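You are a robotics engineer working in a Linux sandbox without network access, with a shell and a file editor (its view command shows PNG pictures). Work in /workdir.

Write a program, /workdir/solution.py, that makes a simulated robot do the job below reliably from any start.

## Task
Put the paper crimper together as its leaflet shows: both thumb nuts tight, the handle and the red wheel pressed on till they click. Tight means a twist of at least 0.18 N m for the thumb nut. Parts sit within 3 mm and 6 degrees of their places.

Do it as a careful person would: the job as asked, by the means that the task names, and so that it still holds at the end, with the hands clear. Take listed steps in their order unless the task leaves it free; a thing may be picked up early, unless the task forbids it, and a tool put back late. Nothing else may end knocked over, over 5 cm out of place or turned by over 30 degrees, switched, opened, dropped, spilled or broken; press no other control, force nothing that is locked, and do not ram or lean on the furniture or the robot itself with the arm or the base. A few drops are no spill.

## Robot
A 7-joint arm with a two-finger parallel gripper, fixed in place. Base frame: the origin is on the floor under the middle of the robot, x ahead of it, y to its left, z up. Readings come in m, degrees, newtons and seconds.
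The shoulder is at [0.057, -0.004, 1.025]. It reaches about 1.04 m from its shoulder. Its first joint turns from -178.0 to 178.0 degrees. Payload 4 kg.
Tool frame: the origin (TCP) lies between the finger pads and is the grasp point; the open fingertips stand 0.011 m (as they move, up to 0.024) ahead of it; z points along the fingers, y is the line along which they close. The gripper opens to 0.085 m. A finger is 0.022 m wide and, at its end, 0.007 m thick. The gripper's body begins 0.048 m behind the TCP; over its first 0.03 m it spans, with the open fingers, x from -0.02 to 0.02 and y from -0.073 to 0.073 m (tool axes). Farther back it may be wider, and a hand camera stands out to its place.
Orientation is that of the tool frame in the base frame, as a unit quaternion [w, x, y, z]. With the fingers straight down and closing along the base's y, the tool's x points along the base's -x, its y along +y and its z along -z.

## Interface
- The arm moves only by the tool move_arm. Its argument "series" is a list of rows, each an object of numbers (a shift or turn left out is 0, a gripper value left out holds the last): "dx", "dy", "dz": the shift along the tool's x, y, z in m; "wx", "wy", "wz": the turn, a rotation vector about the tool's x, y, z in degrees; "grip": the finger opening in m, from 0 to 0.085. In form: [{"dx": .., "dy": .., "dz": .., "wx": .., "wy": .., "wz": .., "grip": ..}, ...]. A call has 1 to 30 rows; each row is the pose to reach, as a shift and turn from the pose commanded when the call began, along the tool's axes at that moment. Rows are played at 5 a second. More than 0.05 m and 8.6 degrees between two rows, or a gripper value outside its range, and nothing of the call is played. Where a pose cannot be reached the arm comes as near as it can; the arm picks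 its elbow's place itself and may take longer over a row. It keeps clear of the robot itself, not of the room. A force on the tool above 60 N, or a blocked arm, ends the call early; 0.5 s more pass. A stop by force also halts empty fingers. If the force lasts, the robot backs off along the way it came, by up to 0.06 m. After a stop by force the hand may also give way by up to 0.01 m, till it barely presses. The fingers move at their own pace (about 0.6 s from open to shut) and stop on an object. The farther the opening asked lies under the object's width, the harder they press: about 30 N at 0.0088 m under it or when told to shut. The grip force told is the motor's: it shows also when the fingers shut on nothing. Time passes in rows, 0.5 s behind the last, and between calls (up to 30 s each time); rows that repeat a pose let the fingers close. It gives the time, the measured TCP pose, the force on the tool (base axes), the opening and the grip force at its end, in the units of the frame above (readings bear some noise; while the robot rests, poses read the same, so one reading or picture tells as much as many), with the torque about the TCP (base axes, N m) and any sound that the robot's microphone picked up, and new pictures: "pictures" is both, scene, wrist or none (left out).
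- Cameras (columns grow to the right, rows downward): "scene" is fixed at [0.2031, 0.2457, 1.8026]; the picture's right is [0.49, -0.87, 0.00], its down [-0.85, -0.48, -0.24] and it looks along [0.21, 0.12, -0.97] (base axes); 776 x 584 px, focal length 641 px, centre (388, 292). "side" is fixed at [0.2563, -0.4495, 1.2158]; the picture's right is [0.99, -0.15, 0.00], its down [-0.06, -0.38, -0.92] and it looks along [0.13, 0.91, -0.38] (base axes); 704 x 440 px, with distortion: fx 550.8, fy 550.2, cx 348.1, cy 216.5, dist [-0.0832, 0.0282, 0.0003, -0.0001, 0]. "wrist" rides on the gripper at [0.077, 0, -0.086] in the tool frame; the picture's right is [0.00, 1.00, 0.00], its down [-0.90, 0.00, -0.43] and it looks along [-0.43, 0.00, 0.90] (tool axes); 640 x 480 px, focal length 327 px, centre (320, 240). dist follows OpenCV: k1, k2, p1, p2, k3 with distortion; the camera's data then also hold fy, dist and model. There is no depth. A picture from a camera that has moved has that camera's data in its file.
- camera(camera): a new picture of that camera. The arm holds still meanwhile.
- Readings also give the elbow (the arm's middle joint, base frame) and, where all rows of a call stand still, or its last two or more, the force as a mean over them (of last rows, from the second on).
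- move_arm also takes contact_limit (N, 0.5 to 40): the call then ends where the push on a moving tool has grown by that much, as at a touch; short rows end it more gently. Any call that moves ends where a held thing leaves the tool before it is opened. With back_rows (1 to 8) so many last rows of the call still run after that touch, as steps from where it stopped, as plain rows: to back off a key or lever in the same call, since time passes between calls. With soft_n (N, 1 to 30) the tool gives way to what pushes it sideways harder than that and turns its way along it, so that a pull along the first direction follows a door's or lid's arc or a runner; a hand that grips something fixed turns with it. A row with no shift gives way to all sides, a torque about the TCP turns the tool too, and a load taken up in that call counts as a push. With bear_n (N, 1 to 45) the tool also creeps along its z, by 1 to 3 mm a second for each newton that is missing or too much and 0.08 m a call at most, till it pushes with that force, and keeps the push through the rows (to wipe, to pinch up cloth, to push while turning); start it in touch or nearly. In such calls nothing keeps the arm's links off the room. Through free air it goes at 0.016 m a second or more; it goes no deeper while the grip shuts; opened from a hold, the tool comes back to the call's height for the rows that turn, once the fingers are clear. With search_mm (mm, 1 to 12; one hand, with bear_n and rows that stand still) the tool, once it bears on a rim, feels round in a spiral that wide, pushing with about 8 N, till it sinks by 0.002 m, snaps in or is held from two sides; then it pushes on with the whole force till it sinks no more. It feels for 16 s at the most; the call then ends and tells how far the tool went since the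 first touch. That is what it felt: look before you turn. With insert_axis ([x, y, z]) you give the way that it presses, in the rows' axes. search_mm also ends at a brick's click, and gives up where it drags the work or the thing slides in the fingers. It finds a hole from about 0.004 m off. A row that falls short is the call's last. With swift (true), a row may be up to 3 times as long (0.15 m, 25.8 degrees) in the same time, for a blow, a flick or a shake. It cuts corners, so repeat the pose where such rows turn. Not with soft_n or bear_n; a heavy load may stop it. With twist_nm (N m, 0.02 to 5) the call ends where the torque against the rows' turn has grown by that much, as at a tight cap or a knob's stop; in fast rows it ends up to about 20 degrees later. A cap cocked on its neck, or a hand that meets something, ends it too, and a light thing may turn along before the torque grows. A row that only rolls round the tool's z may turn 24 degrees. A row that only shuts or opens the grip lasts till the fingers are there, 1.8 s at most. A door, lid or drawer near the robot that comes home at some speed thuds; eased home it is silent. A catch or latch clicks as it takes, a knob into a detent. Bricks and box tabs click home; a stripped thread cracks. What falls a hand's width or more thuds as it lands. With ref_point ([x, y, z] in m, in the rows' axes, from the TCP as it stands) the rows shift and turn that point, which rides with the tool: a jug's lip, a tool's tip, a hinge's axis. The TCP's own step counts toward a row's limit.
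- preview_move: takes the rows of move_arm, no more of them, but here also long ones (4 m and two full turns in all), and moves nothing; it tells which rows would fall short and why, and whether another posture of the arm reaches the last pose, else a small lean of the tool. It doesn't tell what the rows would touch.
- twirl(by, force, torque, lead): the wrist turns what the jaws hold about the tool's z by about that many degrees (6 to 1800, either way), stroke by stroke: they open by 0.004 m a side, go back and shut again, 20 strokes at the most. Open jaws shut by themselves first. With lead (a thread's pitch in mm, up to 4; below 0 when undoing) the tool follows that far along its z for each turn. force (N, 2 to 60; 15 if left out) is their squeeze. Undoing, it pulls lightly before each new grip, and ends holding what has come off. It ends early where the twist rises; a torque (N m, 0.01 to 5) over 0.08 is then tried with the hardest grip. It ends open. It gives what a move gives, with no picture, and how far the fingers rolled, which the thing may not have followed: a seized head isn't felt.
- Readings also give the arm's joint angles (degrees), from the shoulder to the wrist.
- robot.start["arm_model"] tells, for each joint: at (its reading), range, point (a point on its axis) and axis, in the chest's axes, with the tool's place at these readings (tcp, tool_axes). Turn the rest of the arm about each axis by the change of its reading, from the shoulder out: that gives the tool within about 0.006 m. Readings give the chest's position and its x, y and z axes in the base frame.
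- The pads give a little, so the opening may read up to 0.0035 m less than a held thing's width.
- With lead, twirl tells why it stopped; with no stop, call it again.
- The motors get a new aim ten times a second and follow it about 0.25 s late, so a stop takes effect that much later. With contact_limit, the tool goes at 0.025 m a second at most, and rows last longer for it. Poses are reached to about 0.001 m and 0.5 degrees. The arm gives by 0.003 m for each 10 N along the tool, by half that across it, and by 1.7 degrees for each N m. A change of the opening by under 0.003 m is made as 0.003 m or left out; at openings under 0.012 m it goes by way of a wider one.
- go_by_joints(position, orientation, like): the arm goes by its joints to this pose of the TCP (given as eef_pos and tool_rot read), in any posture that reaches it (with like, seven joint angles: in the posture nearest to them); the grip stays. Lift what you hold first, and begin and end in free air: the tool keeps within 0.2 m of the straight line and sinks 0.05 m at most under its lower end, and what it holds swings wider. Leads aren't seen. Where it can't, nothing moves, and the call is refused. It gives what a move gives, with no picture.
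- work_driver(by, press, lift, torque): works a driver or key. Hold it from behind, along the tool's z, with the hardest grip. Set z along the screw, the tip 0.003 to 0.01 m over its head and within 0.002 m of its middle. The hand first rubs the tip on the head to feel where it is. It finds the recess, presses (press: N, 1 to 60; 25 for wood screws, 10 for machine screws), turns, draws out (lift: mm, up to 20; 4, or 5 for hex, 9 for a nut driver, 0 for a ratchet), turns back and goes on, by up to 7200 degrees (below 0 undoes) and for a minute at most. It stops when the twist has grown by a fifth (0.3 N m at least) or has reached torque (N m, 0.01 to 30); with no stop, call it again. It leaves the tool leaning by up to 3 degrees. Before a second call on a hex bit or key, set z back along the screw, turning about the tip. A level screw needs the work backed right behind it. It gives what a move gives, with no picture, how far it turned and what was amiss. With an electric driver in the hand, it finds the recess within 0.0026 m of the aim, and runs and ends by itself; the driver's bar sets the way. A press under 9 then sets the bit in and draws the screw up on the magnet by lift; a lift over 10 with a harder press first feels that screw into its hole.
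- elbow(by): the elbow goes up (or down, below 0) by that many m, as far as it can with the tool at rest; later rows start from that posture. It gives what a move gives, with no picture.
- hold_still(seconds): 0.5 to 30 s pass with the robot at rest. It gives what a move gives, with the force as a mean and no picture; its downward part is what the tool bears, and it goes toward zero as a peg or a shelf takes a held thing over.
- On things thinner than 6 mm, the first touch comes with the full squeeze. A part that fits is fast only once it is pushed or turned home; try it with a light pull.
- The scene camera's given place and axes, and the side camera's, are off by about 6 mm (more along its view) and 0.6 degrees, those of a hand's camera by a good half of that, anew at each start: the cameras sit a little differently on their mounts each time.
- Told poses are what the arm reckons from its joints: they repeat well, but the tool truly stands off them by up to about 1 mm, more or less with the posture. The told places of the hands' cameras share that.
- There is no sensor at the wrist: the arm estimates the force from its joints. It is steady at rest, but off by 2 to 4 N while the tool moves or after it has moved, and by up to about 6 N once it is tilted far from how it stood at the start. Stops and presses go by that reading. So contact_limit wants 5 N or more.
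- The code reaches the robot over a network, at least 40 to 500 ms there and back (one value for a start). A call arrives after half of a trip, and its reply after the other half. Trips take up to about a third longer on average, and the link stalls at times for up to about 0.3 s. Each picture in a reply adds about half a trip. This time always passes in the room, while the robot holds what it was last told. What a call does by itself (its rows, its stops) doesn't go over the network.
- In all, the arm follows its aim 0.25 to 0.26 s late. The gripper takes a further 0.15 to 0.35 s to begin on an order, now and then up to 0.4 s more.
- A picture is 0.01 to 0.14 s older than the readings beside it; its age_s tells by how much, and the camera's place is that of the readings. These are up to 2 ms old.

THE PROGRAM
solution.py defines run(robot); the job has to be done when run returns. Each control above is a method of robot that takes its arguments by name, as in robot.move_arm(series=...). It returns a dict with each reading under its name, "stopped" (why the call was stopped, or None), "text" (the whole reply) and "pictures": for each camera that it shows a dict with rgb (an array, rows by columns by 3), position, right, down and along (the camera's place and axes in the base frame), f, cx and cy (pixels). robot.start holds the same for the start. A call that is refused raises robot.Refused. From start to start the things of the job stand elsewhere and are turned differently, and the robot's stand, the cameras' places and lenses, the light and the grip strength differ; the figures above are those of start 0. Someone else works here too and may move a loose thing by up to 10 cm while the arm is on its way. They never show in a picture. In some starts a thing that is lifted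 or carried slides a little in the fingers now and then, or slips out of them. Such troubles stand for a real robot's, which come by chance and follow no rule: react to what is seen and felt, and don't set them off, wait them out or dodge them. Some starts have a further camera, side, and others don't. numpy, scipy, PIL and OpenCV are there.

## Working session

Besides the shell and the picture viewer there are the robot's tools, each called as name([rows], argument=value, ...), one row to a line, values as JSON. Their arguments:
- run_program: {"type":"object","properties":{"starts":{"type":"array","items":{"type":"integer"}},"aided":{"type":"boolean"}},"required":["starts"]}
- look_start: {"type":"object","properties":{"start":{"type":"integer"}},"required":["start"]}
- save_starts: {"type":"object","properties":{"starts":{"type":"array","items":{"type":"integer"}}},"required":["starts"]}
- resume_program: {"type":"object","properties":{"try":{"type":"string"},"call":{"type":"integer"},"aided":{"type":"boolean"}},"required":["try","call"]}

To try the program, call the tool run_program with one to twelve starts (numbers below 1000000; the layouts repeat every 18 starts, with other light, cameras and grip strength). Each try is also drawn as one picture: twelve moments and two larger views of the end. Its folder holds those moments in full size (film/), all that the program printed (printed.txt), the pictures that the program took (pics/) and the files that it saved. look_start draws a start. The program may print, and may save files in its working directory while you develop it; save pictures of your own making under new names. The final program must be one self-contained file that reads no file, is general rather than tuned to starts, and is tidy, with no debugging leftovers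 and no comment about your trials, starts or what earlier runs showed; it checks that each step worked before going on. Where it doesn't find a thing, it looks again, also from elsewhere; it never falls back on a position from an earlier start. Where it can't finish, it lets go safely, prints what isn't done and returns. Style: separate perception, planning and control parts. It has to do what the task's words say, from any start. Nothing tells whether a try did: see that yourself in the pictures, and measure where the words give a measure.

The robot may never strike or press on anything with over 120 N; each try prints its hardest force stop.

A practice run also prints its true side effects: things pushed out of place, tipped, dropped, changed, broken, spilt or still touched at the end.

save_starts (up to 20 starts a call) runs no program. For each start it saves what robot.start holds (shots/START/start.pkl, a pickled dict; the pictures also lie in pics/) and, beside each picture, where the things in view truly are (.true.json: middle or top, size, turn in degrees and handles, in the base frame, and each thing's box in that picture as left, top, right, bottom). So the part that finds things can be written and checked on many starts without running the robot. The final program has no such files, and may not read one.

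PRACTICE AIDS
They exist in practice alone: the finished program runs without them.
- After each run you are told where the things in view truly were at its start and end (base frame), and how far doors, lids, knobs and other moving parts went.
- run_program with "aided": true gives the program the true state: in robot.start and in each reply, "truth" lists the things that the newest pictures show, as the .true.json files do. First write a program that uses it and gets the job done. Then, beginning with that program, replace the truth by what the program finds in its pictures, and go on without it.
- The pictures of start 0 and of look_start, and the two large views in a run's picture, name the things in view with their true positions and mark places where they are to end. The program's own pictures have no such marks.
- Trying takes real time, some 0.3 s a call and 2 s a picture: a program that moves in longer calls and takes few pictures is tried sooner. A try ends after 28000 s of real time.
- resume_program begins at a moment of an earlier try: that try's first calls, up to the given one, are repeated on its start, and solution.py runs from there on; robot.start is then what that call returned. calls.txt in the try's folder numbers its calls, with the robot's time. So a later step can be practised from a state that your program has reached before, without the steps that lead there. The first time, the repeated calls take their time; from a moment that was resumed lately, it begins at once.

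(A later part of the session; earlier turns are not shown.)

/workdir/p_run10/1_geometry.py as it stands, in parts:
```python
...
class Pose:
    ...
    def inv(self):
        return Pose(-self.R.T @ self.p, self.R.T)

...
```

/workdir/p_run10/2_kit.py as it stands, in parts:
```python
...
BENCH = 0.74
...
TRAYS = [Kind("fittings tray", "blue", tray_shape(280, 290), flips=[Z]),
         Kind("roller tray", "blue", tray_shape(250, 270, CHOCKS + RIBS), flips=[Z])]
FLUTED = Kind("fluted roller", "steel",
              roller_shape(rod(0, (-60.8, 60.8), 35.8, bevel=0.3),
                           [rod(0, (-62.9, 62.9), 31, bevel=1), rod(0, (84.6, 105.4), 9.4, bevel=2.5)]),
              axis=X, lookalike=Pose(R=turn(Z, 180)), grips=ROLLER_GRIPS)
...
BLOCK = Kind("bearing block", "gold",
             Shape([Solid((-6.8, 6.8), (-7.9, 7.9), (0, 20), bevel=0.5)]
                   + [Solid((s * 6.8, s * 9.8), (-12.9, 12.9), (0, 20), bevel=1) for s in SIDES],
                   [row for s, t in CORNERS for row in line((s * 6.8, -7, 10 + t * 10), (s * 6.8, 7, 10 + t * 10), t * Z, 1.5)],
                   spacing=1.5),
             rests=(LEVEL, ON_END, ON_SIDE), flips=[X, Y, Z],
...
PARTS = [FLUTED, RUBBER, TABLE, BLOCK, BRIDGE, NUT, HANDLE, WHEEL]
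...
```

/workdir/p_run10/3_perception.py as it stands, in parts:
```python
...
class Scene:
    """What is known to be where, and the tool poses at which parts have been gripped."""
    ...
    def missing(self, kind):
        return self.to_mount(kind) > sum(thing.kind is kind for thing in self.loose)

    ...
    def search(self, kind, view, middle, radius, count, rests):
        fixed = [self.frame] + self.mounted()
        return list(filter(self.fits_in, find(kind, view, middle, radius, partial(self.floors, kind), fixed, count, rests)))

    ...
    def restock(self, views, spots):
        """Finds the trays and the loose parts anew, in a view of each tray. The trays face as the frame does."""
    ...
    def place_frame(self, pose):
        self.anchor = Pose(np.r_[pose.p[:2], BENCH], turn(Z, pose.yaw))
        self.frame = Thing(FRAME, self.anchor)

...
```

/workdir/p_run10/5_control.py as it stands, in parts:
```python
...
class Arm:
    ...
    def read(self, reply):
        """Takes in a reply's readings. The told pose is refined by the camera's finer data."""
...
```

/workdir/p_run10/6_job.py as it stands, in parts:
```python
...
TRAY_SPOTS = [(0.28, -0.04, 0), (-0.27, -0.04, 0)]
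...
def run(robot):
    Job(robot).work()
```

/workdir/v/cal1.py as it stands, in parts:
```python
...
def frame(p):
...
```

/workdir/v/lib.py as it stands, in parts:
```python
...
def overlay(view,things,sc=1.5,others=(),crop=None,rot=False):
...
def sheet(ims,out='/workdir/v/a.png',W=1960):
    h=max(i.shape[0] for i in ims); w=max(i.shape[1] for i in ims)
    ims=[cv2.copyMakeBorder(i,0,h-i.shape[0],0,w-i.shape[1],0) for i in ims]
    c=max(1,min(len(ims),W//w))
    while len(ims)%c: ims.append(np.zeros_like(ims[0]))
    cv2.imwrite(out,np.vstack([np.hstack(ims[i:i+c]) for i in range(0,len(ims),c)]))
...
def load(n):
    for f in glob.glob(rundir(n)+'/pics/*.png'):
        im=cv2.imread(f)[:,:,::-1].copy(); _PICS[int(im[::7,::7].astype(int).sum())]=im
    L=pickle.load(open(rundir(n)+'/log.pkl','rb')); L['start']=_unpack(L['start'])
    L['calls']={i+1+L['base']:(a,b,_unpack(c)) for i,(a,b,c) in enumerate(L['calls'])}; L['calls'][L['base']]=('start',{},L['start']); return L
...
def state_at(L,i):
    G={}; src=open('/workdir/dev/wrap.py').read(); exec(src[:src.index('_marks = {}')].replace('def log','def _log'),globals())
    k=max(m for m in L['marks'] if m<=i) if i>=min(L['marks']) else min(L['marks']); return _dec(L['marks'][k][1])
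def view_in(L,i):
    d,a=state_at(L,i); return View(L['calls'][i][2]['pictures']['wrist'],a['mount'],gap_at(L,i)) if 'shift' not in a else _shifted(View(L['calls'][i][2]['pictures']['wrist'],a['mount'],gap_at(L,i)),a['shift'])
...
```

```bash
cd /workdir && cat p/6_job.py; cat dev/build.py dev/wrap.py; cat v/ed.py; cat v/lg.sh; cat v/lib.py
```

```text
# ======================================================================================================================
# The job
# ======================================================================================================================

ATTEMPTS = 8
NUT_TORQUE = 0.3
PRESS_FORCE = 36
TRAY_SPOTS = [(0.28, -0.04, 0), (-0.27, -0.04, 0)]
OTHER_SPOTS = [(0, -0.08, 0), (0.17, 0.03, 0), (-0.17, 0.03, 0), (0.25, -0.15, 0), (0.42, 0, 0), (-0.35, -0.1, 0)]


class Job:
    def __init__(self, robot):
        self.arm, self.scene, self.troubles = Arm(robot), Scene(), (Setback, robot.Refused)

    # ---- getting about

    def travel(self, goal, gap=None, look=True):
        arm = self.arm
        waypoints = route(arm.tool, arm.roll, goal, Obstacles(self.scene), max(gap or 0, arm.gap), arm.load)
        arm.follow(waypoints[1:], gap, look, stride=0.03 if arm.load else 0.044)
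        log("travel", np.array(self.arm.reply["joint angles"]), joint_angles(goal), np.array(self.arm.tool.distance(goal)) * (1e3, 1))

    def look_at(self, target, distance, heading=None):
        """The view of a target from an easy pose, at least so far off; the present view where there is none."""
        for more in (0, 0.04, 0.08):
            pose = viewpoint(target, distance + more, self.arm.roll, Obstacles(self.scene), heading)
            if pose is not None:
                self.travel(pose, FULL_OPENING)
                break
        return self.arm.look()

    def look_round(self, target, distance, angles=(-60, 60)):
        """Views of a target from several sides, beginning with the side that the wrist is turned to."""
        inward = np.degrees(np.arctan2(*(SHOULDER - target)[1::-1]))
        return [self.look_at(target, distance, inward + angle) for angle in np.copysign(1, self.arm.roll) * np.array(angles)]

    def look_at_seat(self, seat):
        return self.look_round((self.scene.frame.pose @ seat.pose).p, 0.22)

    # ---- finding things

    def sight_frame(self):
        """The frame's rough pose, from the fixed camera or the wrist's, with the arm swung aside if need be."""
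        middle = np.array([0.3, 0.1, BENCH])
        for azimuth in (None, -45, 0, 45, 90):
            if azimuth is not None:
                self.travel(Pose(turn(Z, azimuth) @ (0.42, 0, 1.08), turn(Z, azimuth) @ FINGERS_DOWN), FULL_OPENING)
            frame = find_frame(self.arm.overhead(), middle, 0.7) or find_frame(self.arm.look(), middle, 0.7)
            if frame:
                return frame.pose
        raise Setback("the frame wasn't found")

    def survey(self):
        """Measures the frame's pose and the camera's place on the hand, and finds the trays and the loose parts."""
        arm, scene = self.arm, self.scene
        for lost in (scene.frame is None, True):
            if lost:
                scene.place_frame(self.sight_frame())
            views = self.look_round(scene.frame.centre, 0.27, (-90, 0, 90))
            spots = sorted(scene.frame.pose @ TRAY_SPOTS, key=lambda spot: np.linalg.norm(spot - arm.tool.p))
            views += [self.look_at(spot, 0.36) for spot in spots]
            pose, mount, quality = measure_frame(scene.frame.pose, arm.mount, views, scene.seated)
            log("frame", pose.p * 1e3, pose.yaw, "mount", mount.offset_from(CAMERA_MOUNT) * 1e3, quality)
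            if quality > 0.6:
                arm.mount = mount
                scene.place_frame(pose)
                scene.restock(views[3:], spots)
                for t in self.scene.trays + self.scene.loose: log("  seen", t.kind.name, t.centre * 1e3, round(t.pose.yaw), t.pose.R[2], round(t.quality, 2))
                return
        raise Setback("the frame's pose stays unsure")

    def inspect(self, kind, place, yaw):
        log("inspect", place * 1e3, yaw)
        if self.scene.missing(kind):
            self.scene.identify(kind, self.look_round(place, 0.15 + kind.shape.radius), place, yaw)

    def hunt(self, kind, first):
        """Searches for the missing parts of a kind wherever and however they may lie, beginning at a first place."""
        scene, inspected = self.scene, []
        for spot in [first, *(scene.frame.pose @ (OTHER_SPOTS + TRAY_SPOTS))]:
            if not scene.missing(kind):
                break
            spot = np.r_[spot[:2], BENCH + 0.02]
            for place, yaw in scene.strays(kind, self.look_round(spot, 0.3), spot)[:3]:
                if all(np.linalg.norm(place - other) > 0.015 for other in inspected):
                    inspected.append(place)
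                    self.inspect(kind, place, yaw)

    def take_stock(self, seat):
        """Looks at everything anew after a setback; a seat's parts that aren't where they lay are searched for."""
        scene, kind, here = self.scene, seat.kind, self.arm.tool.p
        before = [thing.pose for thing in scene.loose if thing.kind is kind]
        self.free_hand()
        self.survey()
        moved = [t for t in scene.loose if t.kind is kind and all(kind.misfit(t.pose, pose) > 8 * MM for pose in before)]
        scene.loose = [thing for thing in scene.loose if thing not in moved]
        for thing in moved:
            self.inspect(kind, thing.centre, thing.pose.yaw)
        if scene.missing(kind):
            thing = scene.at_seat(seat, self.look_at_seat(seat))
            log("guide", thing.quality, (thing.pose.p - (scene.frame.pose @ seat.pose).p) * 1e3)
            if thing.quality > 0.55 and scene.is_new(thing):
                scene.note(thing)
        self.hunt(kind, here)

    # ---- picking up

    def choose(self, seat):
        """The loose part that is easiest to bring to a seat, and the grasp for it. One that lies askew goes first."""
        things = [thing for thing in self.scene.loose if thing.kind is seat.kind]
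        for regrips in (False, True):
            plans = [(plan_move(self.scene, thing, seat, regrips or bool(thing.views)), thing) for thing in things]
            costs = [grasp.cost + 3 * np.linalg.norm(thing.centre - self.arm.tool.p) - 20 * bool(thing.views)
                     + 5 * ramp(-thing.quality, -0.7, -0.45) if grasp else np.inf for grasp, thing in plans]
            if min(costs, default=np.inf) < (np.inf if regrips else 2.4 * REGRIP_COST):
                return plans[np.argmin(costs)]
        self.scene.loose = [thing for thing in self.scene.loose if thing not in things]
        raise Setback("it can't be gripped" if things else "it wasn't found")

    def fetch(self, seat):
        """Takes up a part for a seat, once two looks agree on how it lies."""
        for _ in range(4):
            grasp, thing = self.choose(seat)
            log("grasp", grasp.cost, grasp.direct, grasp.guided, "lean", lean(grasp.source @ grasp.hand), lean(grasp.target @ grasp.hand), grasp.grip.width)
            self.travel(hover_pose(grasp, thing.kind), grasp.gap)
            thing = self.scene.confirm(thing, self.arm.look())
            if thing is None:
                raise Setback("it isn't where it was")
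            pose = thing.kind.nearest_twin(thing.pose, grasp.source)
            shift, twist = pose.distance(grasp.source)
            log("hover", thing.kind.name, thing.centre * 1e3, thing.quality, shift, twist, len(thing.views))
            if shift < 6 * MM and twist < 8:
                grasp.source = pose
                return self.pick(thing, grasp)
        raise Setback("its pose stays unsure")

    def reach_for(self, thing, grasp):
        """Lowers the open fingers round a part, and measures it once more from there."""
        arm, kind, above, others = self.arm, thing.kind, self.arm.look(), self.scene.things()
        goal = grasp.source @ grasp.hand
        arm.follow([within_reach(goal.shifted(grasp.back))], stride=0.02)
        arm.feel([(goal, 0.025)], 10, look=True)
        if arm.tool.distance(goal)[0] > 4 * MM:
            raise Setback("the fingers met something")
        pose = fit(kind.shape, grasp.source, [arm.look()], LYING, others, (8, 5, 3, 2))
        log("down", (arm.tool.p - goal.p) * 1e3, (pose.p - grasp.source.p) * 1e3, rate(kind, pose, arm.look(), others))
        if not Outline(kind.shape, pose, arm.look(), others).scant and rate(kind, pose, arm.look(), others) < 0.35:
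            raise Setback("it isn't between the fingers")
        if kind.misfit(pose, grasp.source) < 3 * MM:
            tilt = 2 if thing.views else 0.15
            pose = fit(kind.shape, pose, [above, arm.look()], stiffness((5, 5, 1.5), (tilt, tilt, 5)), others, (3, 2, 2))
        log("both", (pose.p - grasp.source.p) * 1e3)
        thing.pose = grasp.source = kind.nearest_twin(pose, grasp.source)
        goal = grasp.source @ grasp.hand
        if np.greater(arm.tool.distance(goal), (1.3 * MM, 2)).any():
            arm.feel([(goal, 0.015)], 10)

    def pick(self, thing, grasp):
        """Grips a part and lifts it, unless it is to go on into its seat from where it is."""
        arm = self.arm
        self.scene.loose.remove(thing)
        self.scene.gripped.append(grasp.source @ grasp.hand)
        self.reach_for(thing, grasp)
        arm.grip(grasp.grip.width - 12 * MM, look=True)
        log("closed", arm.gap, arm.reply["grasp_force"], arm.force)
        if abs(arm.gap - grasp.grip.width) > 4 * MM:
            arm.grip(grasp.gap)
            raise Setback("the grip missed it")
        arm.load = Load(thing, grasp, arm.gap, arm.look(), self.scene.things())
        if not grasp.guided:
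            self.draw_out(grasp.back, 0.025, 20)

    def draw_out(self, by, speed, limit):
        """Draws the load clear with a light pull; one that doesn't come is let go."""
        if self.arm.feel([(within_reach(self.arm.tool.shifted(by)), speed)], limit):
            self.arm.let_go(np.zeros(3))
            raise Setback("it is caught on something")
        self.arm.clicked = False

    def set_down(self, goal):
        """Lays the held part down, with the tool at a pose or as near above it as the part lets it come."""
        load = self.arm.load
        self.travel(goal.shifted(0.03 * Z), look=False)
        self.arm.feel([(goal.shifted(-1.5 * MM * Z), 0.015)], 8)
        self.scene.note(Thing(load.kind, self.arm.tool @ load.pose))
        self.arm.let_go(0.05 * Z)

    # ---- putting in

    def way(self, seat):
        return self.scene.frame.pose.R @ seat.way

    def tool_for(self, seat, back):
        """The tool's pose that holds the load so far back from its seat."""
        load, frame = self.arm.load, self.scene.frame.pose
        target = seat.kind.nearest_twin(frame @ seat.pose, load.grasp.target)
        return target.shifted(-back * self.way(seat)) @ load.pose.inv()

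    def remaining(self, seat):
        return float((self.tool_for(seat, 0).p - self.arm.tool.p) @ self.way(seat))

    def align(self, seat):
        """Brings the load just before its seat, by the camera's sight of both."""
        arm = self.arm
        for _ in range(4):
            if not arm.load.track(arm.look(), self.scene.things()):
                raise Setback("it has slid too far in the fingers")
            quality = self.scene.track_frame(arm.look(), [Thing(seat.kind, arm.tool @ arm.load.pose)])
            goal = self.tool_for(seat, seat.travel + 5 * MM)
            log("align", self.scene.frame.pose.p * 1e3, self.scene.frame.pose.yaw, quality, (goal.p - arm.tool.p) * 1e3, goal.distance(arm.tool)[1], arm.force)
            if 0 < quality < 0.35:
                raise Setback("the frame isn't where it was")
            if np.less(goal.distance(arm.tool), (1.3 * MM, 1)).all():
                break
            arm.follow([goal], look=True, stride=0.008)

    def enter(self, seat):
        """Slides the load in as far as it goes freely; tells whether it got there, and straight."""
        arm, mouth = self.arm, seat.travel - 4 * MM
        free = seat.snug + (0 if arm.load.grasp.guided else seat.short)
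        legs = [(seat.travel + 5 * MM, 0.003), (mouth, 0.01), (min(free + 5 * MM, mouth), 0.024), (free - MM, 0.012)]
        arm.feel([(self.tool_for(seat, back), speed) for back, speed in legs if back < self.remaining(seat) + 2 * MM],
                 9, look=seat.kind.long)
        log("enter", (self.remaining(seat) - free) * 1e3, arm.force)
        if self.remaining(seat) > free + 3 * MM:
            arm.grope(self.way(seat))
        if seat.kind.long:
            arm.load.track(arm.look(), self.scene.things())
        goal = self.tool_for(seat, np.clip(self.remaining(seat), 0, free))
        misfit = seat.kind.misfit(arm.tool @ arm.load.pose, goal @ arm.load.pose)
        log("entered", misfit * 1e3, (arm.tool.p - goal.p) * 1e3)
        return misfit < 4.5 * MM

    def press_on(self, seat):
        """Presses the load home; tells whether it clicked or else holds against a light pull."""
        arm, way = self.arm, self.way(seat)
        if not arm.clicked:
            arm.press(way, seat.snug + 6 * MM, PRESS_FORCE)
        return arm.clicked or arm.feel([(arm.tool.shifted(-8 * MM * way), 0.01)], 10)

    def screw_down(self, seat):
        """Screws the nut on till it is tight; where it gets tight too high up, it is eased back and run on again."""
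        arm, place = self.arm, (self.scene.frame.pose @ seat.pose).p
        stance = np.r_[arm.tool.p[:2], place[2] + fingertip(arm.gap) + 5.5 * MM]
        arm.load = None
        for _ in range(12):
            if arm.twirl(600, NUT_TORQUE):
                nut = self.scene.at_seat(seat, [arm.look()])
                log("tight", (nut.pose.p[2] - place[2]) * 1e3, nut.quality)
                if nut.pose.p[2] - place[2] < 3 * MM or nut.quality < 0.5:
                    return
                arm.twirl(-360, 2 * NUT_TORQUE)
            arm.feel([(Pose(stance, arm.tool.R), 0.01)], 8)
        raise Setback("it doesn't get tight")

    def insert(self, seat):
        if not self.arm.load.grasp.guided:
            self.travel(self.tool_for(seat, seat.travel + 0.02))
        for _ in range(3):
            if self.remaining(seat) > seat.travel:
                self.align(seat)
            if self.enter(seat):
                if seat.kind is NUT:
                    return self.screw_down(seat)
                if not seat.snug or self.press_on(seat):
                    return None
            self.draw_out((self.remaining(seat) - seat.travel - 0.012) * self.way(seat), 0.015, 12)
        raise Setback("it doesn't go in")

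    def sits_right(self, seat, views):
        self.scene.track_frame(views[-1], [Thing(seat.kind, self.scene.frame.pose @ seat.pose)])
        thing = self.scene.at_seat(seat, views)
        log("seated", thing.quality, self.scene.misfit(seat, thing) * 1e3, (thing.pose.p - (self.scene.frame.pose @ seat.pose).p) * 1e3)
        return thing.quality > 0.4 and self.scene.misfit(seat, thing) < 3 * MM

    # ---- the whole

    def mount(self, seat):
        """Brings a part to its seat, with new grips on the way where it needs them, and sees that it sits right."""
        arm, scene = self.arm, self.scene
        for thing in scene.loose:
            if thing.kind is seat.kind and scene.misfit(seat, thing) < 3 * MM and (not seat.snug or arm.clicked):
                return scene.loose.remove(thing)
        for _ in range(4):
            self.fetch(seat)
            checkpoint(self, seat.name + " held")
            if arm.load.grasp.direct:
                break
            self.set_down(arm.load.grasp.target @ arm.load.pose.inv())
        else:
            raise Setback("it can't be turned the right way")
        self.insert(seat)
        arm.let_go(-(min(seat.travel, 0.02) + 0.025) * self.way(seat), look=True)
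        if not (self.sits_right(seat, [arm.look()]) or seat.snug or self.sits_right(seat, self.look_at_seat(seat))):
            raise Setback("it doesn't sit right")

    def free_hand(self):
        """Puts back what the hand still holds, if that came from a tray and is free, and lifts the hand."""
        arm = self.arm
        if arm.holding() and not arm.load.grasp.guided:
            self.draw_out(0.02 * Z, 0.025, 15)
            self.set_down(arm.load.grasp.source @ arm.load.grasp.hand)
        else:
            arm.let_go(0.05 * Z)

    def fill(self, seat):
        """Mounts a seat's part, taking stock after each setback; tells whether it is done."""
        self.arm.clicked = False
        for attempt in range(ATTEMPTS):
            try:
                if attempt:
                    self.take_stock(seat)
                elif self.scene.frame is None:
                    self.survey()
                checkpoint(self, seat.name)
                self.mount(seat)
                return True
            except self.troubles as trouble:
                print(f"{seat.name}: {trouble}")
                log("SETBACK", trouble, self.arm.tool.p * 1e3)
                checkpoint(self, seat.name + " setback")
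        return False

    def withdraw(self):
        """Ends with the hand empty and clear of the work."""
        try:
            self.free_hand()
            if self.scene.frame:
                self.look_at(self.scene.frame.centre, 0.3)
        except self.troubles:
            self.arm.let_go(0.05 * Z)

    def work(self):
        for seat in itertools.takewhile(self.fill, SEATS[len(self.scene.seated):]):
            self.scene.seated.append(seat)
        self.withdraw()
        left = [seat.name for seat in SEATS if seat not in self.scene.seated]
        print("Not mounted: " + ", ".join(left) if left else "The crimper is put together.")


def run(robot):
    Job(robot).work()
"build.py [try call] [entry-file]: development build of solution.py"
import sys,glob,pickle
a=sys.argv[1:]; state=None; base=0; entry='_ENTRY = lambda job: job.work()\n'
if a and a[-1].endswith('.py'): entry=open(a.pop()).read()
if a:
    d=glob.glob('/workdir/runs/%03d_start%s'%(int(a[0].split('_')[0]),(a[0].split('_')+['*'])[1]))[0]; L=pickle.load(open(d+'/log.pkl','rb')); base=int(a[1])
    k=max(m for m in L['marks'] if m<=base); print('resume',d,base,L['marks'][k][0],k); state=L['marks'][k][1]
src=''.join(open(f).read() for f in sorted(glob.glob('/workdir/p/[1-9]*.py')))
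open('/workdir/solution.py','w').write(src+open('/workdir/dev/wrap.py').read()+f'_STATE = {state!r}\n_BASE = {base}\n'+entry)


# ---- development wrapper
import pickle, base64, zlib, time, io, traceback
np.set_printoptions(precision=2, suppress=True, linewidth=200)
_calls = []
def log(*a):
    with open('log.txt', 'a') as f: print('[%d]' % (len(_calls) + _BASE), *[round(x, 4) if isinstance(x, float) else x for x in a], file=f)
_NAMED = {}
for _i, _o in enumerate([FRAME] + TRAYS + PARTS + SEATS + [g for k in PARTS for g in k.grips]): _NAMED[_i] = _o
def _enc(o):
    for i, n in _NAMED.items():
        if o is n: return ('named', i)
    if isinstance(o, (Pose, Thing, Scene, Grasp, Load)): return ('obj', type(o).__name__, _enc({k: [] if k == 'views' else v for k, v in o.__dict__.items()}))
    if isinstance(o, dict): return ('dict', [(_enc(k), _enc(v)) for k, v in o.items()])
    if isinstance(o, (list, tuple)): return ('list', [_enc(v) for v in o])
    if isinstance(o, np.ndarray): return ('arr', o.tolist())
    if isinstance(o, np.generic): return ('raw', o.item())
    return ('raw', o)
def _dec(e):
    if e[0] == 'named': return _NAMED[e[1]]
    if e[0] == 'obj':
        o = object.__new__(globals()[e[1]]); o.__dict__.update(_dec(e[2])); return o
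    if e[0] == 'dict': return {_dec(k): _dec(v) for k, v in e[1]}
    if e[0] == 'list': return [_dec(v) for v in e[1]]
    if e[0] == 'arr': return np.array(e[1])
    return e[1]
_marks = {}
def checkpoint(job, name):
    log('=====', name, job.arm.reply['clock'], job.arm.reply['joint angles'])
    _marks[len(_calls) + _BASE] = (name, _enc([{k: v for k, v in job.__dict__.items() if k not in ('robot', 'arm', 'troubles')}, {k: getattr(job.arm, k) for k in ('mount', 'bias', 'clicked', 'load')}]))
class _Logged:
    def __init__(s, robot): s._r = robot; s.start = robot.start; s.Refused = robot.Refused
    def __getattr__(s, name):
        def call(**kw):
            try: out = getattr(s._r, name)(**kw)
            except s._r.Refused as e:
                log('REFUSED', name, e); _calls.append((name, kw, str(e))); raise
            _calls.append((name, kw, out))
            t = out['text']
            if out['stopped']: log('STOP', name, out['stopped'][:110])
            for l in t.split('\n'):
                if 'out of reach' in l or 'sound' in l or 'heard' in l or 'click' in l or 'thud' in l: log('  !', l)
            return out
        return call
def _pack(o):
    if isinstance(o, dict): return {k: int(v[::7, ::7].astype(int).sum()) if k == 'rgb' else _pack(v) for k, v in o.items()}
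    return o
def run(robot):
    r = _Logged(robot)
    try:
        job = Job(r)
        if _STATE:
            d, a = _dec(_STATE); job.__dict__.update(d); job.arm.__dict__.update(a); job.arm.read(r.start)
        _ENTRY(job)
    except Exception:
        print(traceback.format_exc())
    finally:
        log('end; cpu', time.process_time())
        if type(robot).__name__ != 'Replay':
            pickle.dump(dict(start=_pack(dict(robot.start)), calls=[(n, k, _pack(o if isinstance(o, str) else dict(o))) for n, k, o in _calls], marks=_marks, base=_BASE, state=_STATE), open('log.pkl', 'wb'))
def sub(f,a,b,n=1):
    f={'G':'1_geometry','K':'2_kit','P':'3_perception','L':'4_planning','C':'5_control','J':'6_job'}.get(f,f); f=f if '/' in f else '/workdir/p/%s.py'%f
    s=open(f).read(); assert s.count(a)>=1,(f,a); assert n==0 or s.count(a)==1,(s.count(a),a); open(f,'w').write(s.replace(a,b))
def between(f,a,b,new):
    f={'G':'1_geometry','K':'2_kit','P':'3_perception','L':'4_planning','C':'5_control','J':'6_job'}[f]; f='/workdir/p/%s.py'%f
    s=open(f).read(); i=s.index(a); j=s.index(b,i) if b else len(s); open(f,'w').write(s[:i]+new+s[j:])
#!/bin/bash
# lg.sh run from to
d=$(ls -d /workdir/runs/$(printf %03d ${1%_*})_start${1#*_}); f=$d/log.txt; [ -f $f ] || f=$d/printed.txt
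awk -v a=$2 -v b=$3 '{ if (match($0,/^\[[0-9]+\]/)) n=substr($0,2,RLENGTH-2)+0; if (n>=a && n<=b) print }' $f | grep -v -E "${4:- travel |  seen }" | sed 's/  */ /g; s/stopped in row/row/; s/; the commanded.*//; s/the force on the tool changed by as much as was asked/touch/' | cut -c1-170
import glob,pickle,json,time,os,sys
exec(''.join(open(f).read() for f in sorted(glob.glob('/workdir/p/[1-9]*.py'))))
log=lambda *a:None
np.set_printoptions(precision=2,suppress=True,linewidth=200)
def overlay(view,things,sc=1.5,others=(),crop=None,rot=False):
    im=cv2.resize(np.clip(view.image,0,255).astype(np.uint8)[:,:,::-1],None,fx=sc,fy=sc,interpolation=cv2.INTER_CUBIC); U=[]
    for t in things:
        o=Outline(t.kind.shape,t.pose,view,[x for x in others if x is not t])
        if not len(o): continue
        d,w=o.match(view,2); U.append(o.pixels)
        for u,a,b in zip(o.pixels,d,w): cv2.circle(im,tuple(np.round(((u+.5)*sc-.5)*8).astype(int)),7,(0,255,0) if abs(a)<1 and b>.2 else (255,0,255),-1,cv2.LINE_AA,3)
        if not crop: cv2.putText(im,'%s %.2f'%(t.kind.name[:4],t.quality),tuple((o.pixels.max(0)*sc).astype(int)),0,.5,(0,255,255),1)
    if crop:
        c=(U[0].min(0)+U[0].max(0))/2*sc if U else np.array(im.shape[1::-1])/2; W,H=crop
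        x=int(np.clip(c[0]-W/2,0,im.shape[1]-W));y=int(np.clip(c[1]-H/2,0,im.shape[0]-H)); im=im[y:y+H,x:x+W]
    return im[::-1,::-1].copy() if rot else im
def sheet(ims,out='/workdir/v/a.png',W=1960):
    h=max(i.shape[0] for i in ims); w=max(i.shape[1] for i in ims)
    ims=[cv2.copyMakeBorder(i,0,h-i.shape[0],0,w-i.shape[1],0) for i in ims]
    c=max(1,min(len(ims),W//w))
    while len(ims)%c: ims.append(np.zeros_like(ims[0]))
    cv2.imwrite(out,np.vstack([np.hstack(ims[i:i+c]) for i in range(0,len(ims),c)]))
def truth(d):
    seen={}
    for c in ['scene','side','wrist']:
        for t in json.load(open(f'/workdir/shots/{d}/pics/000_{c}.true.json'))['things']: seen[(t['name'],tuple(t['centre']))]=t
    return list(seen.values())
_PICS={}
def _unpack(o):
    if isinstance(o,dict): return {k:_PICS.get(v) if k=='rgb' else _unpack(v) for k,v in o.items()}
    return o
def rundir(n): return glob.glob('/workdir/runs/%03d_start%s'%(int(str(n).split('_')[0]),(str(n).split('_')+['*'])[1]))[0]
def load(n):
    for f in glob.glob(rundir(n)+'/pics/*.png'):
        im=cv2.imread(f)[:,:,::-1].copy(); _PICS[int(im[::7,::7].astype(int).sum())]=im
    L=pickle.load(open(rundir(n)+'/log.pkl','rb')); L['start']=_unpack(L['start'])
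    L['calls']={i+1+L['base']:(a,b,_unpack(c)) for i,(a,b,c) in enumerate(L['calls'])}; L['calls'][L['base']]=('start',{},L['start']); return L
def gap_at(L,i):
    while 'opening' not in L['calls'][i][2]: i-=1
    return L['calls'][i][2]['opening']
def view_at(L,i,mount=CAMERA_MOUNT): return View(L['calls'][i][2]['pictures']['wrist'],mount,gap_at(L,i))
class Replay:
    replay=True
    class Refused(Exception): pass
    def __init__(s,L): s.L=L; s.start=L['start']; s.i=L['base']
    def __getattr__(s,name):
        def call(**kw):
            s.i+=1; n,k,o=s.L['calls'][s.i]
            assert n==name,(s.i,n,name)
            if isinstance(o,str): raise s.Refused(o)
            return o
        return call
def replay(n,upto=10**9,src=None,quiet=True):
    "runs the try's own program on its recorded replies; returns its namespace and the fits made"
    L=load(n); G={'__name__':'sol'}; exec(src or open(rundir(n)+'/solution.py').read(),G); fits=[]; f0=G['fit']; R=Replay(L)
    def fit_(shape,start,views,*a,**k):
        if R.i>upto: raise SystemExit
        p=f0(shape,start,views,*a,**k)
        fr=sys._getframe(1); fits.append((R.i,fr.f_code.co_name,[q for q in [G['FRAME']]+G['TRAYS']+G['PARTS'] if q.shape is shape][0].name,p.p,p.R)); return p
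    G['fit']=fit_
    if quiet: G['log']=lambda *a:None
    try: G['run'](R)
    except SystemExit: pass
    return G,fits
KINDS={k.name:k for k in [FRAME]+TRAYS+PARTS}
def mount_of(n):
    for l in open(rundir(n)+'/printed.txt'):
        if ' mount [' in l: return CAMERA_MOUNT.nudged(np.array(l.split('mount [')[1].split(']')[0].split(),float)*1e-3)
def picview(f,mount,gap):
    j=json.load(open(f[:-3]+'json')); j['rgb']=cv2.imread(f)[:,:,::-1].copy(); return View(j,mount,gap)
def state_at(L,i):
    G={}; src=open('/workdir/dev/wrap.py').read(); exec(src[:src.index('_marks = {}')].replace('def log','def _log'),globals())
    k=max(m for m in L['marks'] if m<=i) if i>=min(L['marks']) else min(L['marks']); return _dec(L['marks'][k][1])
def view_in(L,i):
    d,a=state_at(L,i); return View(L['calls'][i][2]['pictures']['wrist'],a['mount'],gap_at(L,i)) if 'shift' not in a else _shifted(View(L['calls'][i][2]['pictures']['wrist'],a['mount'],gap_at(L,i)),a['shift'])
def _shifted(v,s):
    v.camera=v.camera.shifted(s); v.tool=v.tool.shifted(s); v.hand=[(h,v.tool) for h,_ in v.hand]; return v
def truth_in(L,i,name): return [t for t in L['calls'][i][2].get('truth',[]) if t['name']==name]
```

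```bash
cd /workdir && cat v/t5.py; for s in 1 12 13; do echo == $s; v/lg.sh 10_$s 0 24 ' travel ' | head -32; done; ls runs/010_start1/pics | head -20
```

```text
"t5.py run: replays the first survey with the present code and compares with the truth"
exec(open('/workdir/v/lib.py').read())
for n in sys.argv[1:]:
    L=load(n); m=min(L['marks']); sc=Scene(); old=state_at(L,m)[0]['scene']; sc.place_frame(old.frame.pose); t0=time.time()
    idx=[i for i in range(1,m+1) if 'wrist' in (L['calls'][i][2].get('pictures') or {})][3:5]; T={}
    for i in idx:
        v=view_in(L,i); c=v.camera.p+v.camera.R[:,2]*(BENCH-v.camera.p[2])/v.camera.R[2,2]
        spot=min(sc.frame.pose@TRAY_SPOTS,key=lambda s:np.linalg.norm(s-c)); sc.survey(v,spot)
        for t in L['calls'][i][2].get('truth',[]): T[tuple(t['centre'])]=t
    print('--',n,idx,'%.1fs'%(time.time()-t0),'missing',[k.name for k in PARTS if sc.missing(k)])
    for t in sc.trays+sc.loose:
        c=[u for u in T.values() if u['name']==t.kind.name]
        e=min([np.array(u['centre'])-t.centre for u in c],key=np.linalg.norm)*1e3 if c else None
        if e is None or np.abs(e).max()>2.5 or t.quality<.72: print('  ',t.kind.name,t.centre*1e3,round(t.quality,2),e)
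== 1
[6] frame [374.04 460.58 739.97] -44.9075 mount [ 1.09 0.63 1.12 -0.59 1.17 1.18] 0.8375
[6] seen roller tray [145.26 637.93 751.42] -36 [-0. 0. 1.] 0.64
[6] seen fittings tray [557.02 221.18 746.1 ] -45 [-0. 0. 1.] 0.63
[6] seen turning wheel [635.27 223.28 756.94] 6 [-0. 0. 1.] 1.0
[6] seen feed table [532.41 277.53 752.79] 135 [-0. -0. 1.] 0.99
[6] seen carrying handle [587.26 138.43 751.01] 21 [-0. 1. 0.] 0.97
[6] seen thumb nut [523.46 87.33 752. ] -8 [ 0. -0. 1.] 0.96
[6] seen bridge plate [105.7 581.26 760.22] 144 [-0. -0. 1.] 0.96
[6] seen thumb nut [495.99 165.58 752. ] 14 [ 0. -0. 1.] 0.95
[6] seen feed table [587.56 332.77 752.99] 135 [ 0. -0. 1.] 0.91
[6] seen rubber roller [193.91 721.45 762.03] 144 [-0. -0. 1.] 0.86
[6] seen bearing block [516.31 213.4 753.99] 180 [-0. -0. 1.] 0.85
[6] seen bearing block [450.51 177.11 754.03] 136 [-0. 0. 1.] 0.83
[6] seen bearing block [390.56 278.92 749.94] 58 [0. 0. 1.] 0.78
[6] seen bearing block [114.22 696.91 753.93] 58 [-0. 0. 1.] 0.74
[6] ===== fluted roller 28.8 [33.9, 32.2, 11.4, 70.3, -6.3, 78.4, 112.0]
[6] SETBACK it wasn't found [ 528.52 248.01 1005.38]
[6] ===== fluted roller setback 28.8 [33.9, 32.2, 11.4, 70.3, -6.3, 78.4, 112.0]
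[12] frame [374.01 460.79 739.83] -44.8944 mount [ 1.1 0.62 1.13 -0.52 1.16 1.21] 0.8386
[12] seen roller tray [145.19 638.53 751.28] -36 [-0. 0. 1.] 0.69
[12] seen fittings tray [558.72 220.4 746.96] -45 [-0. -0. 1.] 0.56
[12] seen feed table [532.66 277.17 752.92] 135 [-0. 0. 1.] 1.0
[12] seen turning wheel [635.37 222.95 756.97] 1 [0. 0. 1.] 0.99
[12] seen carrying handle [587.31 138.06 751.01] 20 [-0. 1. 0.] 0.98
[12] seen bridge plate [105.68 581.88 760.28] 144 [-0. 0. 1.] 0.96
[12] seen thumb nut [523.82 87.08 751.99] 2 [ 0. -0. 1.] 0.96
[12] seen thumb nut [496.07 165.41 751.99] 5 [ 0. -0. 1.] 0.95
[12] seen bearing block [516.48 212.86 753.98] 180 [-0. 0. 1.] 0.93
[12] seen feed table [587.87 332.61 753.02] 135 [ 0. -0. 1.] 0.93
[12] seen rubber roller [193.94 721.98 761.94] 144 [-0. 0. 1.] 0.9
[12] seen bearing block [450.71 176.95 754.02] 136 [-0. -0. 1.] 0.85
[12] seen bearing block [391.03 278.5 749.95] 57 [ 0. -0. 1.] 0.84
== 12
[7] frame [515.66 460.49 740.02] -45.0161 mount [ 4.72 1.46 -1.14 1.67 -4.89 3.08] 0.9011
[7] seen roller tray [292.01 633.71 751.17] -47 [ 0. -0. 1.] 0.8
[7] seen fittings tray [703.84 222.37 745.89] -44 [ 0. -0. 1.] 0.85
[7] seen feed table [677.1 276.74 753.04] 136 [ 0. -0. 1.] 1.0
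[7] seen carrying handle [767.33 175.21 750.95] -43 [0. 1. 0.] 0.99
[7] seen turning wheel [718.87 148. 756.91] 2 [-0. 0. 1.] 0.99
[7] seen bridge plate [274.59 526.43 760.4 ] 119 [-0. 0. 1.] 0.98
[7] seen bearing block [596.95 174.47 754.02] 135 [ 0. -0. 1.] 0.97
[7] seen bearing block [475.38 302.73 749.99] 173 [-0. -0. 1.] 0.96
[7] seen feed table [731.07 333.16 753.11] 136 [ 0. -0. 1.] 0.96
[7] seen thumb nut [655.77 119.37 752. ] 1 [-0. -0. 1.] 0.96
[7] seen thumb nut [731.29 70.74 752. ] -31 [ 0. -0. 1.] 0.95
[7] seen rubber roller [354.56 704.19 761.86] 133 [-0. -0. 1.] 0.9
[7] seen bearing block [557.42 212.29 754. ] 136 [-0. 0. 1.] 0.89
[7] seen bearing block [282.13 680. 754. ] 17 [ 0. -0. 1.] 0.79
[7] ===== fluted roller 26.0 [2.8, 42.7, -16.7, 55.4, -2.2, 75.4, 60.8]
[7] SETBACK it wasn't found [ 662.33 182.56 1000.9 ]
[7] ===== fluted roller setback 26.0 [2.8, 42.7, -16.7, 55.4, -2.2, 75.4, 60.8]
[13] frame [515.66 460.47 740.04] -44.9806 mount [ 4.71 1.47 -1.13 1.65 -4.9 3.1 ] 0.9003
[13] seen roller tray [291.84 633.8 751.01] -47 [ 0. -0. 1.] 0.83
[13] seen fittings tray [703.97 222.22 746.02] -44 [-0. -0. 1.] 0.87
[13] seen feed table [677.16 276.53 753.02] 136 [0. 0. 1.] 1.0
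[13] seen feed table [731.21 333.06 753.18] 136 [ 0. -0. 1.] 0.99
[13] seen turning wheel [719. 147.75 756.91] -5 [-0. 0. 1.] 0.99
[13] seen bridge plate [274.28 526.33 760.49] 119 [-0. -0. 1.] 0.98
[13] seen carrying handle [767.48 175.02 751.01] -43 [ 0. 1. -0.] 0.98
[13] seen bearing block [596.89 174.13 754.02] 135 [ 0. -0. 1.] 0.98
[13] seen thumb nut [731.37 70.42 752. ] -34 [ 0. -0. 1.] 0.98
[13] seen thumb nut [655.84 119.17 751.99] 11 [ 0. -0. 1.] 0.96
[13] seen rubber roller [355.05 703.5 761.92] 133 [ 0. -0. 1.] 0.93
[13] seen bearing block [475.34 302.35 750.01] 172 [-0. -0. 1.] 0.93
[13] seen bearing block [557.32 212. 754.01] 136 [-0. 0. 1.] 0.85
== 13
[6] frame [374.92 460.81 739.84] -44.9418 mount [-3.26 0.25 7.6 1.05 -7.68 0.22] 0.8427
[6] seen roller tray [156.91 630.75 751.1 ] -48 [-0. 0. 1.] 0.62
[6] seen fittings tray [554.52 194.54 745.71] -41 [ 0. -0. 1.] 0.41
[6] seen turning wheel [617.1 188.36 756.93] -6 [-0. 0. 1.] 0.99
[6] seen feed table [524.57 251.05 752.86] 139 [-0. 0. 1.] 0.99
[6] seen thumb nut [532.79 89.19 751.99] -3 [ 0. -0. 1.] 0.97
[6] seen bridge plate [104.51 581.47 760.27] 132 [-0. -0. 1.] 0.96
[6] seen feed table [573.39 322.96 753.06] 132 [-0. 0. 1.] 0.94
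[6] seen bearing block [507.47 165.67 754. ] 125 [-0. -0. 1.] 0.91
[6] seen bearing block [358.27 268.95 749.97] 105 [-0. -0. 1.] 0.9
[6] seen carrying handle [580.06 134.26 761.83] 139 [-0. -0. 1.] 0.9
[6] seen rubber roller [219.5 700.44 761.98] 132 [-0. -0. 1.] 0.87
[6] seen thumb nut [565.43 31.95 751.99] 4 [ 0. -0. 1.] 0.86
[6] seen bearing block [405.87 293.47 749.98] 177 [ 0. -0. 1.] 0.86
[6] seen bearing block [449.88 145.12 754.02] 140 [-0. -0. 1.] 0.83
[6] ===== fluted roller 24.8 [32.8, 32.0, 9.8, 70.2, -5.5, 77.9, 96.4]
[6] SETBACK it wasn't found [ 532.22 247.12 1006.25]
[6] ===== fluted roller setback 24.8 [32.8, 32.0, 9.8, 70.2, -5.5, 77.9, 96.4]
[12] frame [375. 460.81 739.91] -44.9395 mount [-3.26 0.25 7.6 1.04 -7.68 0.21] 0.8517
[12] seen roller tray [154.76 628.98 751.52] -48 [-0. 0. 1.] 0.66
[12] seen fittings tray [554.06 197.86 745.97] -41 [-0. 0. 1.] 0.62
[12] seen feed table [524.58 251.09 752.83] 139 [-0. -0. 1.] 0.99
[12] seen turning wheel [617.07 188.56 756.92] -4 [-0. 0. 1.] 0.98
[12] seen thumb nut [532.88 89.39 752. ] 2 [-0. -0. 1.] 0.97
[12] seen feed table [573.38 322.98 752.98] 132 [-0. 0. 1.] 0.96
[12] seen bridge plate [104.32 581.6 760.26] 132 [-0. -0. 1.] 0.95
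[12] seen carrying handle [580.18 134.42 761.82] 139 [-0. -0. 1.] 0.95
[12] seen bearing block [507.55 165.89 754.01] 126 [-0. -0. 1.] 0.94
[12] seen bearing block [358.43 269.01 749.97] 105 [-0. -0. 1.] 0.91
[12] seen rubber roller [219.34 700.56 762. ] 132 [-0. -0. 1.] 0.88
[12] seen bearing block [449.99 145.29 753.99] 140 [-0. 0. 1.] 0.86
[12] seen thumb nut [565.69 32.22 751.99] 6 [-0. -0. 1.] 0.85
000_scene.json
000_scene.png
000_side.json
000_side.png
000_wrist.json
000_wrist.png
001_scene.json
001_scene.png
002_wrist.json
002_wrist.png
004_wrist.json
004_wrist.png
005_wrist.json
005_wrist.png
007_wrist.json
007_wrist.png
008_wrist.json
008_wrist.png
012_wrist.json
012_wrist.png
```

```bash
cd /workdir && for s in 1 7 11 12; do echo == $s; grep -n -B6 -A3 "can't be gripped" runs/010_start$s/log.txt | cut -c1-170; done
```

```text
== 1
312-[140]   seen bearing block [632.23 458.78 750.02] 140 [-0.  0.  1.] 0.56
313-[141] travel [ 90.8  54.   76.9  74.2 -52.   88.9 -25.3] [ 57.2   37.     0.    72.48  -0.    70.53 -61.47] [0.97 0.25]
314-[142] travel [ 80.4  43.8  52.2  73.9 -34.   78.2  86.1] [54.27 37.    0.   72.48  0.   70.53 61.47] [0.69 0.22]
315-[142] guide 0.8294 [ 0.85 -0.57  0.47]
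316-[142] ===== rubber roller 693.0 [80.4, 43.8, 52.2, 73.9, -34.0, 78.2, 86.1]
317-[142] ===== upper left bearing block 693.0 [80.4, 43.8, 52.2, 73.9, -34.0, 78.2, 86.1]
318:[142] SETBACK it can't be gripped [380.74 445.57 946.52]
319-[142] ===== upper left bearing block setback 693.0 [80.4, 43.8, 52.2, 73.9, -34.0, 78.2, 86.1]
320-[144] travel [ 88.2  55.   82.4  67.9 -54.9  96.7 -54.8] [ 55.98  36.64   0.    66.28  -0.    77.08 -90.25] [0.69 0.15]
321-[145] travel [ 85.2  47.4  66.2  68.3 -42.3  88.6  28.8] [55.73 36.3   0.   66.9  -0.   76.8  -0.  ] [0.43 0.04]
--
368-[165] load bearing block [-0.49 -0.03  0.68] slide [-0.23  0.09  0.36] [0.08 3.56 0.18] q [0.88 0.84 0.9 ]
369-[165] align [374.3  460.81 740.06] -44.7602 0.7906 [ 0.03 -0.29  0.06] 0.2505 [-1.6  1.4 -2.2]
370-[166] enter -1.5628 [-1.1  2.4 -2.6]
371-[166] entered 0.659 [-0.47 -0.3   0.  ]
372-[167] seated 0.7785 1.1038 [-0.26  0.03 -0.31]
373-[167] ===== upper right bearing block 862.0 [81.9, 45.3, 38.4, 71.5, -27.9, 71.5, 1.4]
374:[167] SETBACK it can't be gripped [322.22 513.04 909.65]
375-[167] ===== upper right bearing block setback 862.0 [81.9, 45.3, 38.4, 71.5, -27.9, 71.5, 1.4]
376-[169] travel [63.2 37.  15.6 66.4 -9.5 77.8 97.3] [55.44 36.69  0.   66.25  0.   77.07 90.25] [1.18 0.26]
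377-[170] travel [ 74.   39.2  36.7  67.7 -22.5  80.2  16. ] [55.68 36.34  0.   66.88 -0.   76.78 -0.  ] [1.21 0.26]
== 7
139-[72] load bearing block [-0.52 -0.03  0.23] slide [ 0.08  0.06 -0.05] [ 0.34 -0.01  0.7 ] q [0.83 0.9  0.91]
140-[72] align [374.18 529.57 739.96] -44.932 0.7997 [-0.75 -0.32 -0.81] 0.4307 [-0.1 -0.9  0.8]
141-[73] enter -0.9947 [-1.  -0.2  0.6]
142-[73] entered 0.4625 [-0.29 -0.04  0.  ]
143-[74] seated 0.7031 0.5332 [-0.34  0.14 -0.1 ]
144-[74] ===== upper right bearing block 244.7 [77.9, 53.9, 33.8, 51.1, -27.4, 81.0, -7.0]
145:[74] SETBACK it can't be gripped [322.35 582.85 909.47]
146-[74] ===== upper right bearing block setback 244.7 [77.9, 53.9, 33.8, 51.1, -27.4, 81.0, -7.0]
147-[76] travel [ 64.7  46.4  14.9  48.4 -10.5  86.3  95.5] [59.09 46.02  0.   48.47  0.   85.5  90.22] [1.   0.32]
148-[77] travel [ 71.8  47.6  33.5  49.8 -24.1  88.2  12.7] [59.32 45.59  0.   49.32  0.   85.09  0.  ] [1.14 0.32]
== 11
238-[118] load bearing block [-0.89 -0.02  0.51] slide [ 0.03 -0.01  0.09] [ 0.06 -0.3  -0.23] q [0.91 0.88 0.87]
239-[118] align [481.28 495.05 740.57] -44.7703 0.7878 [-0.82 -0.42  0.59] 0.1832 [-0.3 -1.9 -2. ]
240-[119] enter -0.7929 [ 0.2 -0.4 -1.8]
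241-[119] entered 0.3516 [-0.05 -0.35  0.  ]
242-[120] seated 0.7976 0.6837 [-0.4  -0.25  0.03]
243-[120] ===== upper right bearing block 437.2 [60.7, 56.0, 16.0, 41.8, -13.7, 83.5, -4.6]
244:[120] SETBACK it can't be gripped [429.19 547.73 911.43]
245-[120] ===== upper right bearing block setback 437.2 [60.7, 56.0, 16.0, 41.8, -13.7, 83.5, -4.6]
246-[122] travel [48.9 52.9 -1.  34.6  0.8 92.3 90.4] [49.44 53.17  0.   34.01  0.   92.82 90.21] [0.95 0.28]
247-[123] travel [ 53.8  52.6  15.1  35.6 -12.   92.8   4.6] [49.65 52.6   0.   35.2   0.   92.2   0.  ] [1.09 0.11]
== 12
285-[132] load bearing block [-0.39  0.03  0.06] slide [ 0.29  0.24 -0.62] [-0.79  2.67 -0.07] q [0.92 0.88 0.88]
286-[132] align [516.68 460.89 740.66] -45.1357 0.8538 [0.23 0.01 0.17] 0.2661 [ 1.  -0.9  0.2]
287-[133] enter -0.9688 [ 1.2 -2.4 -0.7]
288-[133] entered 0.1802 [0.06 0.06 0.  ]
289-[134] seated 0.8188 2.4168 [ 0.74 -0.06  1.54]
290-[134] ===== upper right bearing block 656.4 [58.4, 54.1, 19.0, 46.9, -15.2, 80.0, 0.5]
291:[134] SETBACK it can't be gripped [464.21 513.05 909.39]
292-[134] ===== upper right bearing block setback 656.4 [58.4, 54.1, 19.0, 46.9, -15.2, 80.0, 0.5]
293-[136] travel [45.8 52.4  3.5 35.7 -2.8 91.9 91.4] [45.06 52.65  0.   35.07  0.   92.28 90.21] [1.36 0.17]
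294-[137] travel [ 50.6  52.2  19.4  36.6 -15.6  92.7   6.1] [45.27 52.09  0.   36.22 -0.   91.69 -0.  ] [1.11 0.38]
```

```bash
cd /workdir && cat > v/t5.py <<'E'
"t5.py run...: replays the first survey's stock-taking with the present code and compares with the truth"
exec(open('/workdir/v/lib.py').read())
ims=[]
for n in sys.argv[1:]:
    L=load(n); m=min(L['marks']); sc=Scene(); old=state_at(L,m)[0]['scene']; sc.place_frame(old.frame.pose); t0=time.time()
    idx=[i for i in range(1,m+1) if 'wrist' in (L['calls'][i][2].get('pictures') or {})][-2:]; T={}; V=[]; S=[]
    for i in idx:
        v=view_in(L,i); c=v.camera.p+v.camera.R[:,2]*(BENCH-v.camera.p[2])/v.camera.R[2,2]
        V.append(v); S.append(min(sc.frame.pose@TRAY_SPOTS,key=lambda s:np.linalg.norm(s-c)))
        for t in L['calls'][i][2].get('truth',[]): T[tuple(t['centre'])]=t
    sc.restock(V,S)
    print('--',n,idx,'%.1fs'%(time.time()-t0),'missing',[k.name for k in PARTS if sc.missing(k)])
    for t in sc.trays+sc.loose:
        c=[u for u in T.values() if u['name']==t.kind.name]
        e=min([np.array(u['centre'])-t.centre for u in c],key=np.linalg.norm)*1e3 if c else None
        if T and (e is None or np.abs(e).max()>3) or t.quality<.65 and t.kind not in TRAYS: print('  ',t.kind.name,t.centre*1e3,round(t.quality,2),e)
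    k=int(np.argmin([(sc.frame.pose.inv()@s)[0] for s in S])); fl=sc.search(FLUTED,V[k],S[k],.25,1,[0]); print('   fluted',[(t.centre*1e3,round(t.quality,2)) for t in fl],[np.array(u['centre'])*1e3 for u in T.values() if u['name']=='fluted roller'])
    ims.append(overlay(V[k],fl+[t for t in sc.loose if t.kind is BLOCK],sc=1.5))
if os.environ.get('PIC'): sheet(ims)
E
export OMP_NUM_THREADS=1; PIC=1 python3 v/t5.py 10_1 10_12 10_7 10_15
```

```text
-- 10_1 [5, 6] 11.3s missing ['fluted roller']
   bearing block [112.16 696.53 753.97] 0.75 [ 243.84 -370.53   -3.97]
   fluted [(array([161.32, 658.49, 761.72]), 0.59)] [array([162., 658., 762.])]
-- 10_12 [6, 7] 10.8s missing ['fluted roller']
   bearing block [299.73 660.34 753.99] 0.76 [ 176.27 -358.34   -3.99]
   fluted [(array([311.16, 649.61, 761.94]), 0.66)] [array([311., 648., 762.])]
-- 10_7 [5, 6] 10.9s missing []
   bearing block [598.25 535.76 749.99] 0.46 [-132.25 -243.76    4.01]
   fluted [(array([141.21, 714.49, 761.75]), 0.74)] [array([142., 716., 762.])]
-- 10_15 [6, 7] 12.2s missing ['fluted roller']
   fluted [(array([101.78, 655.91, 761.59]), 0.71)] [array([103., 655., 762.])]
```

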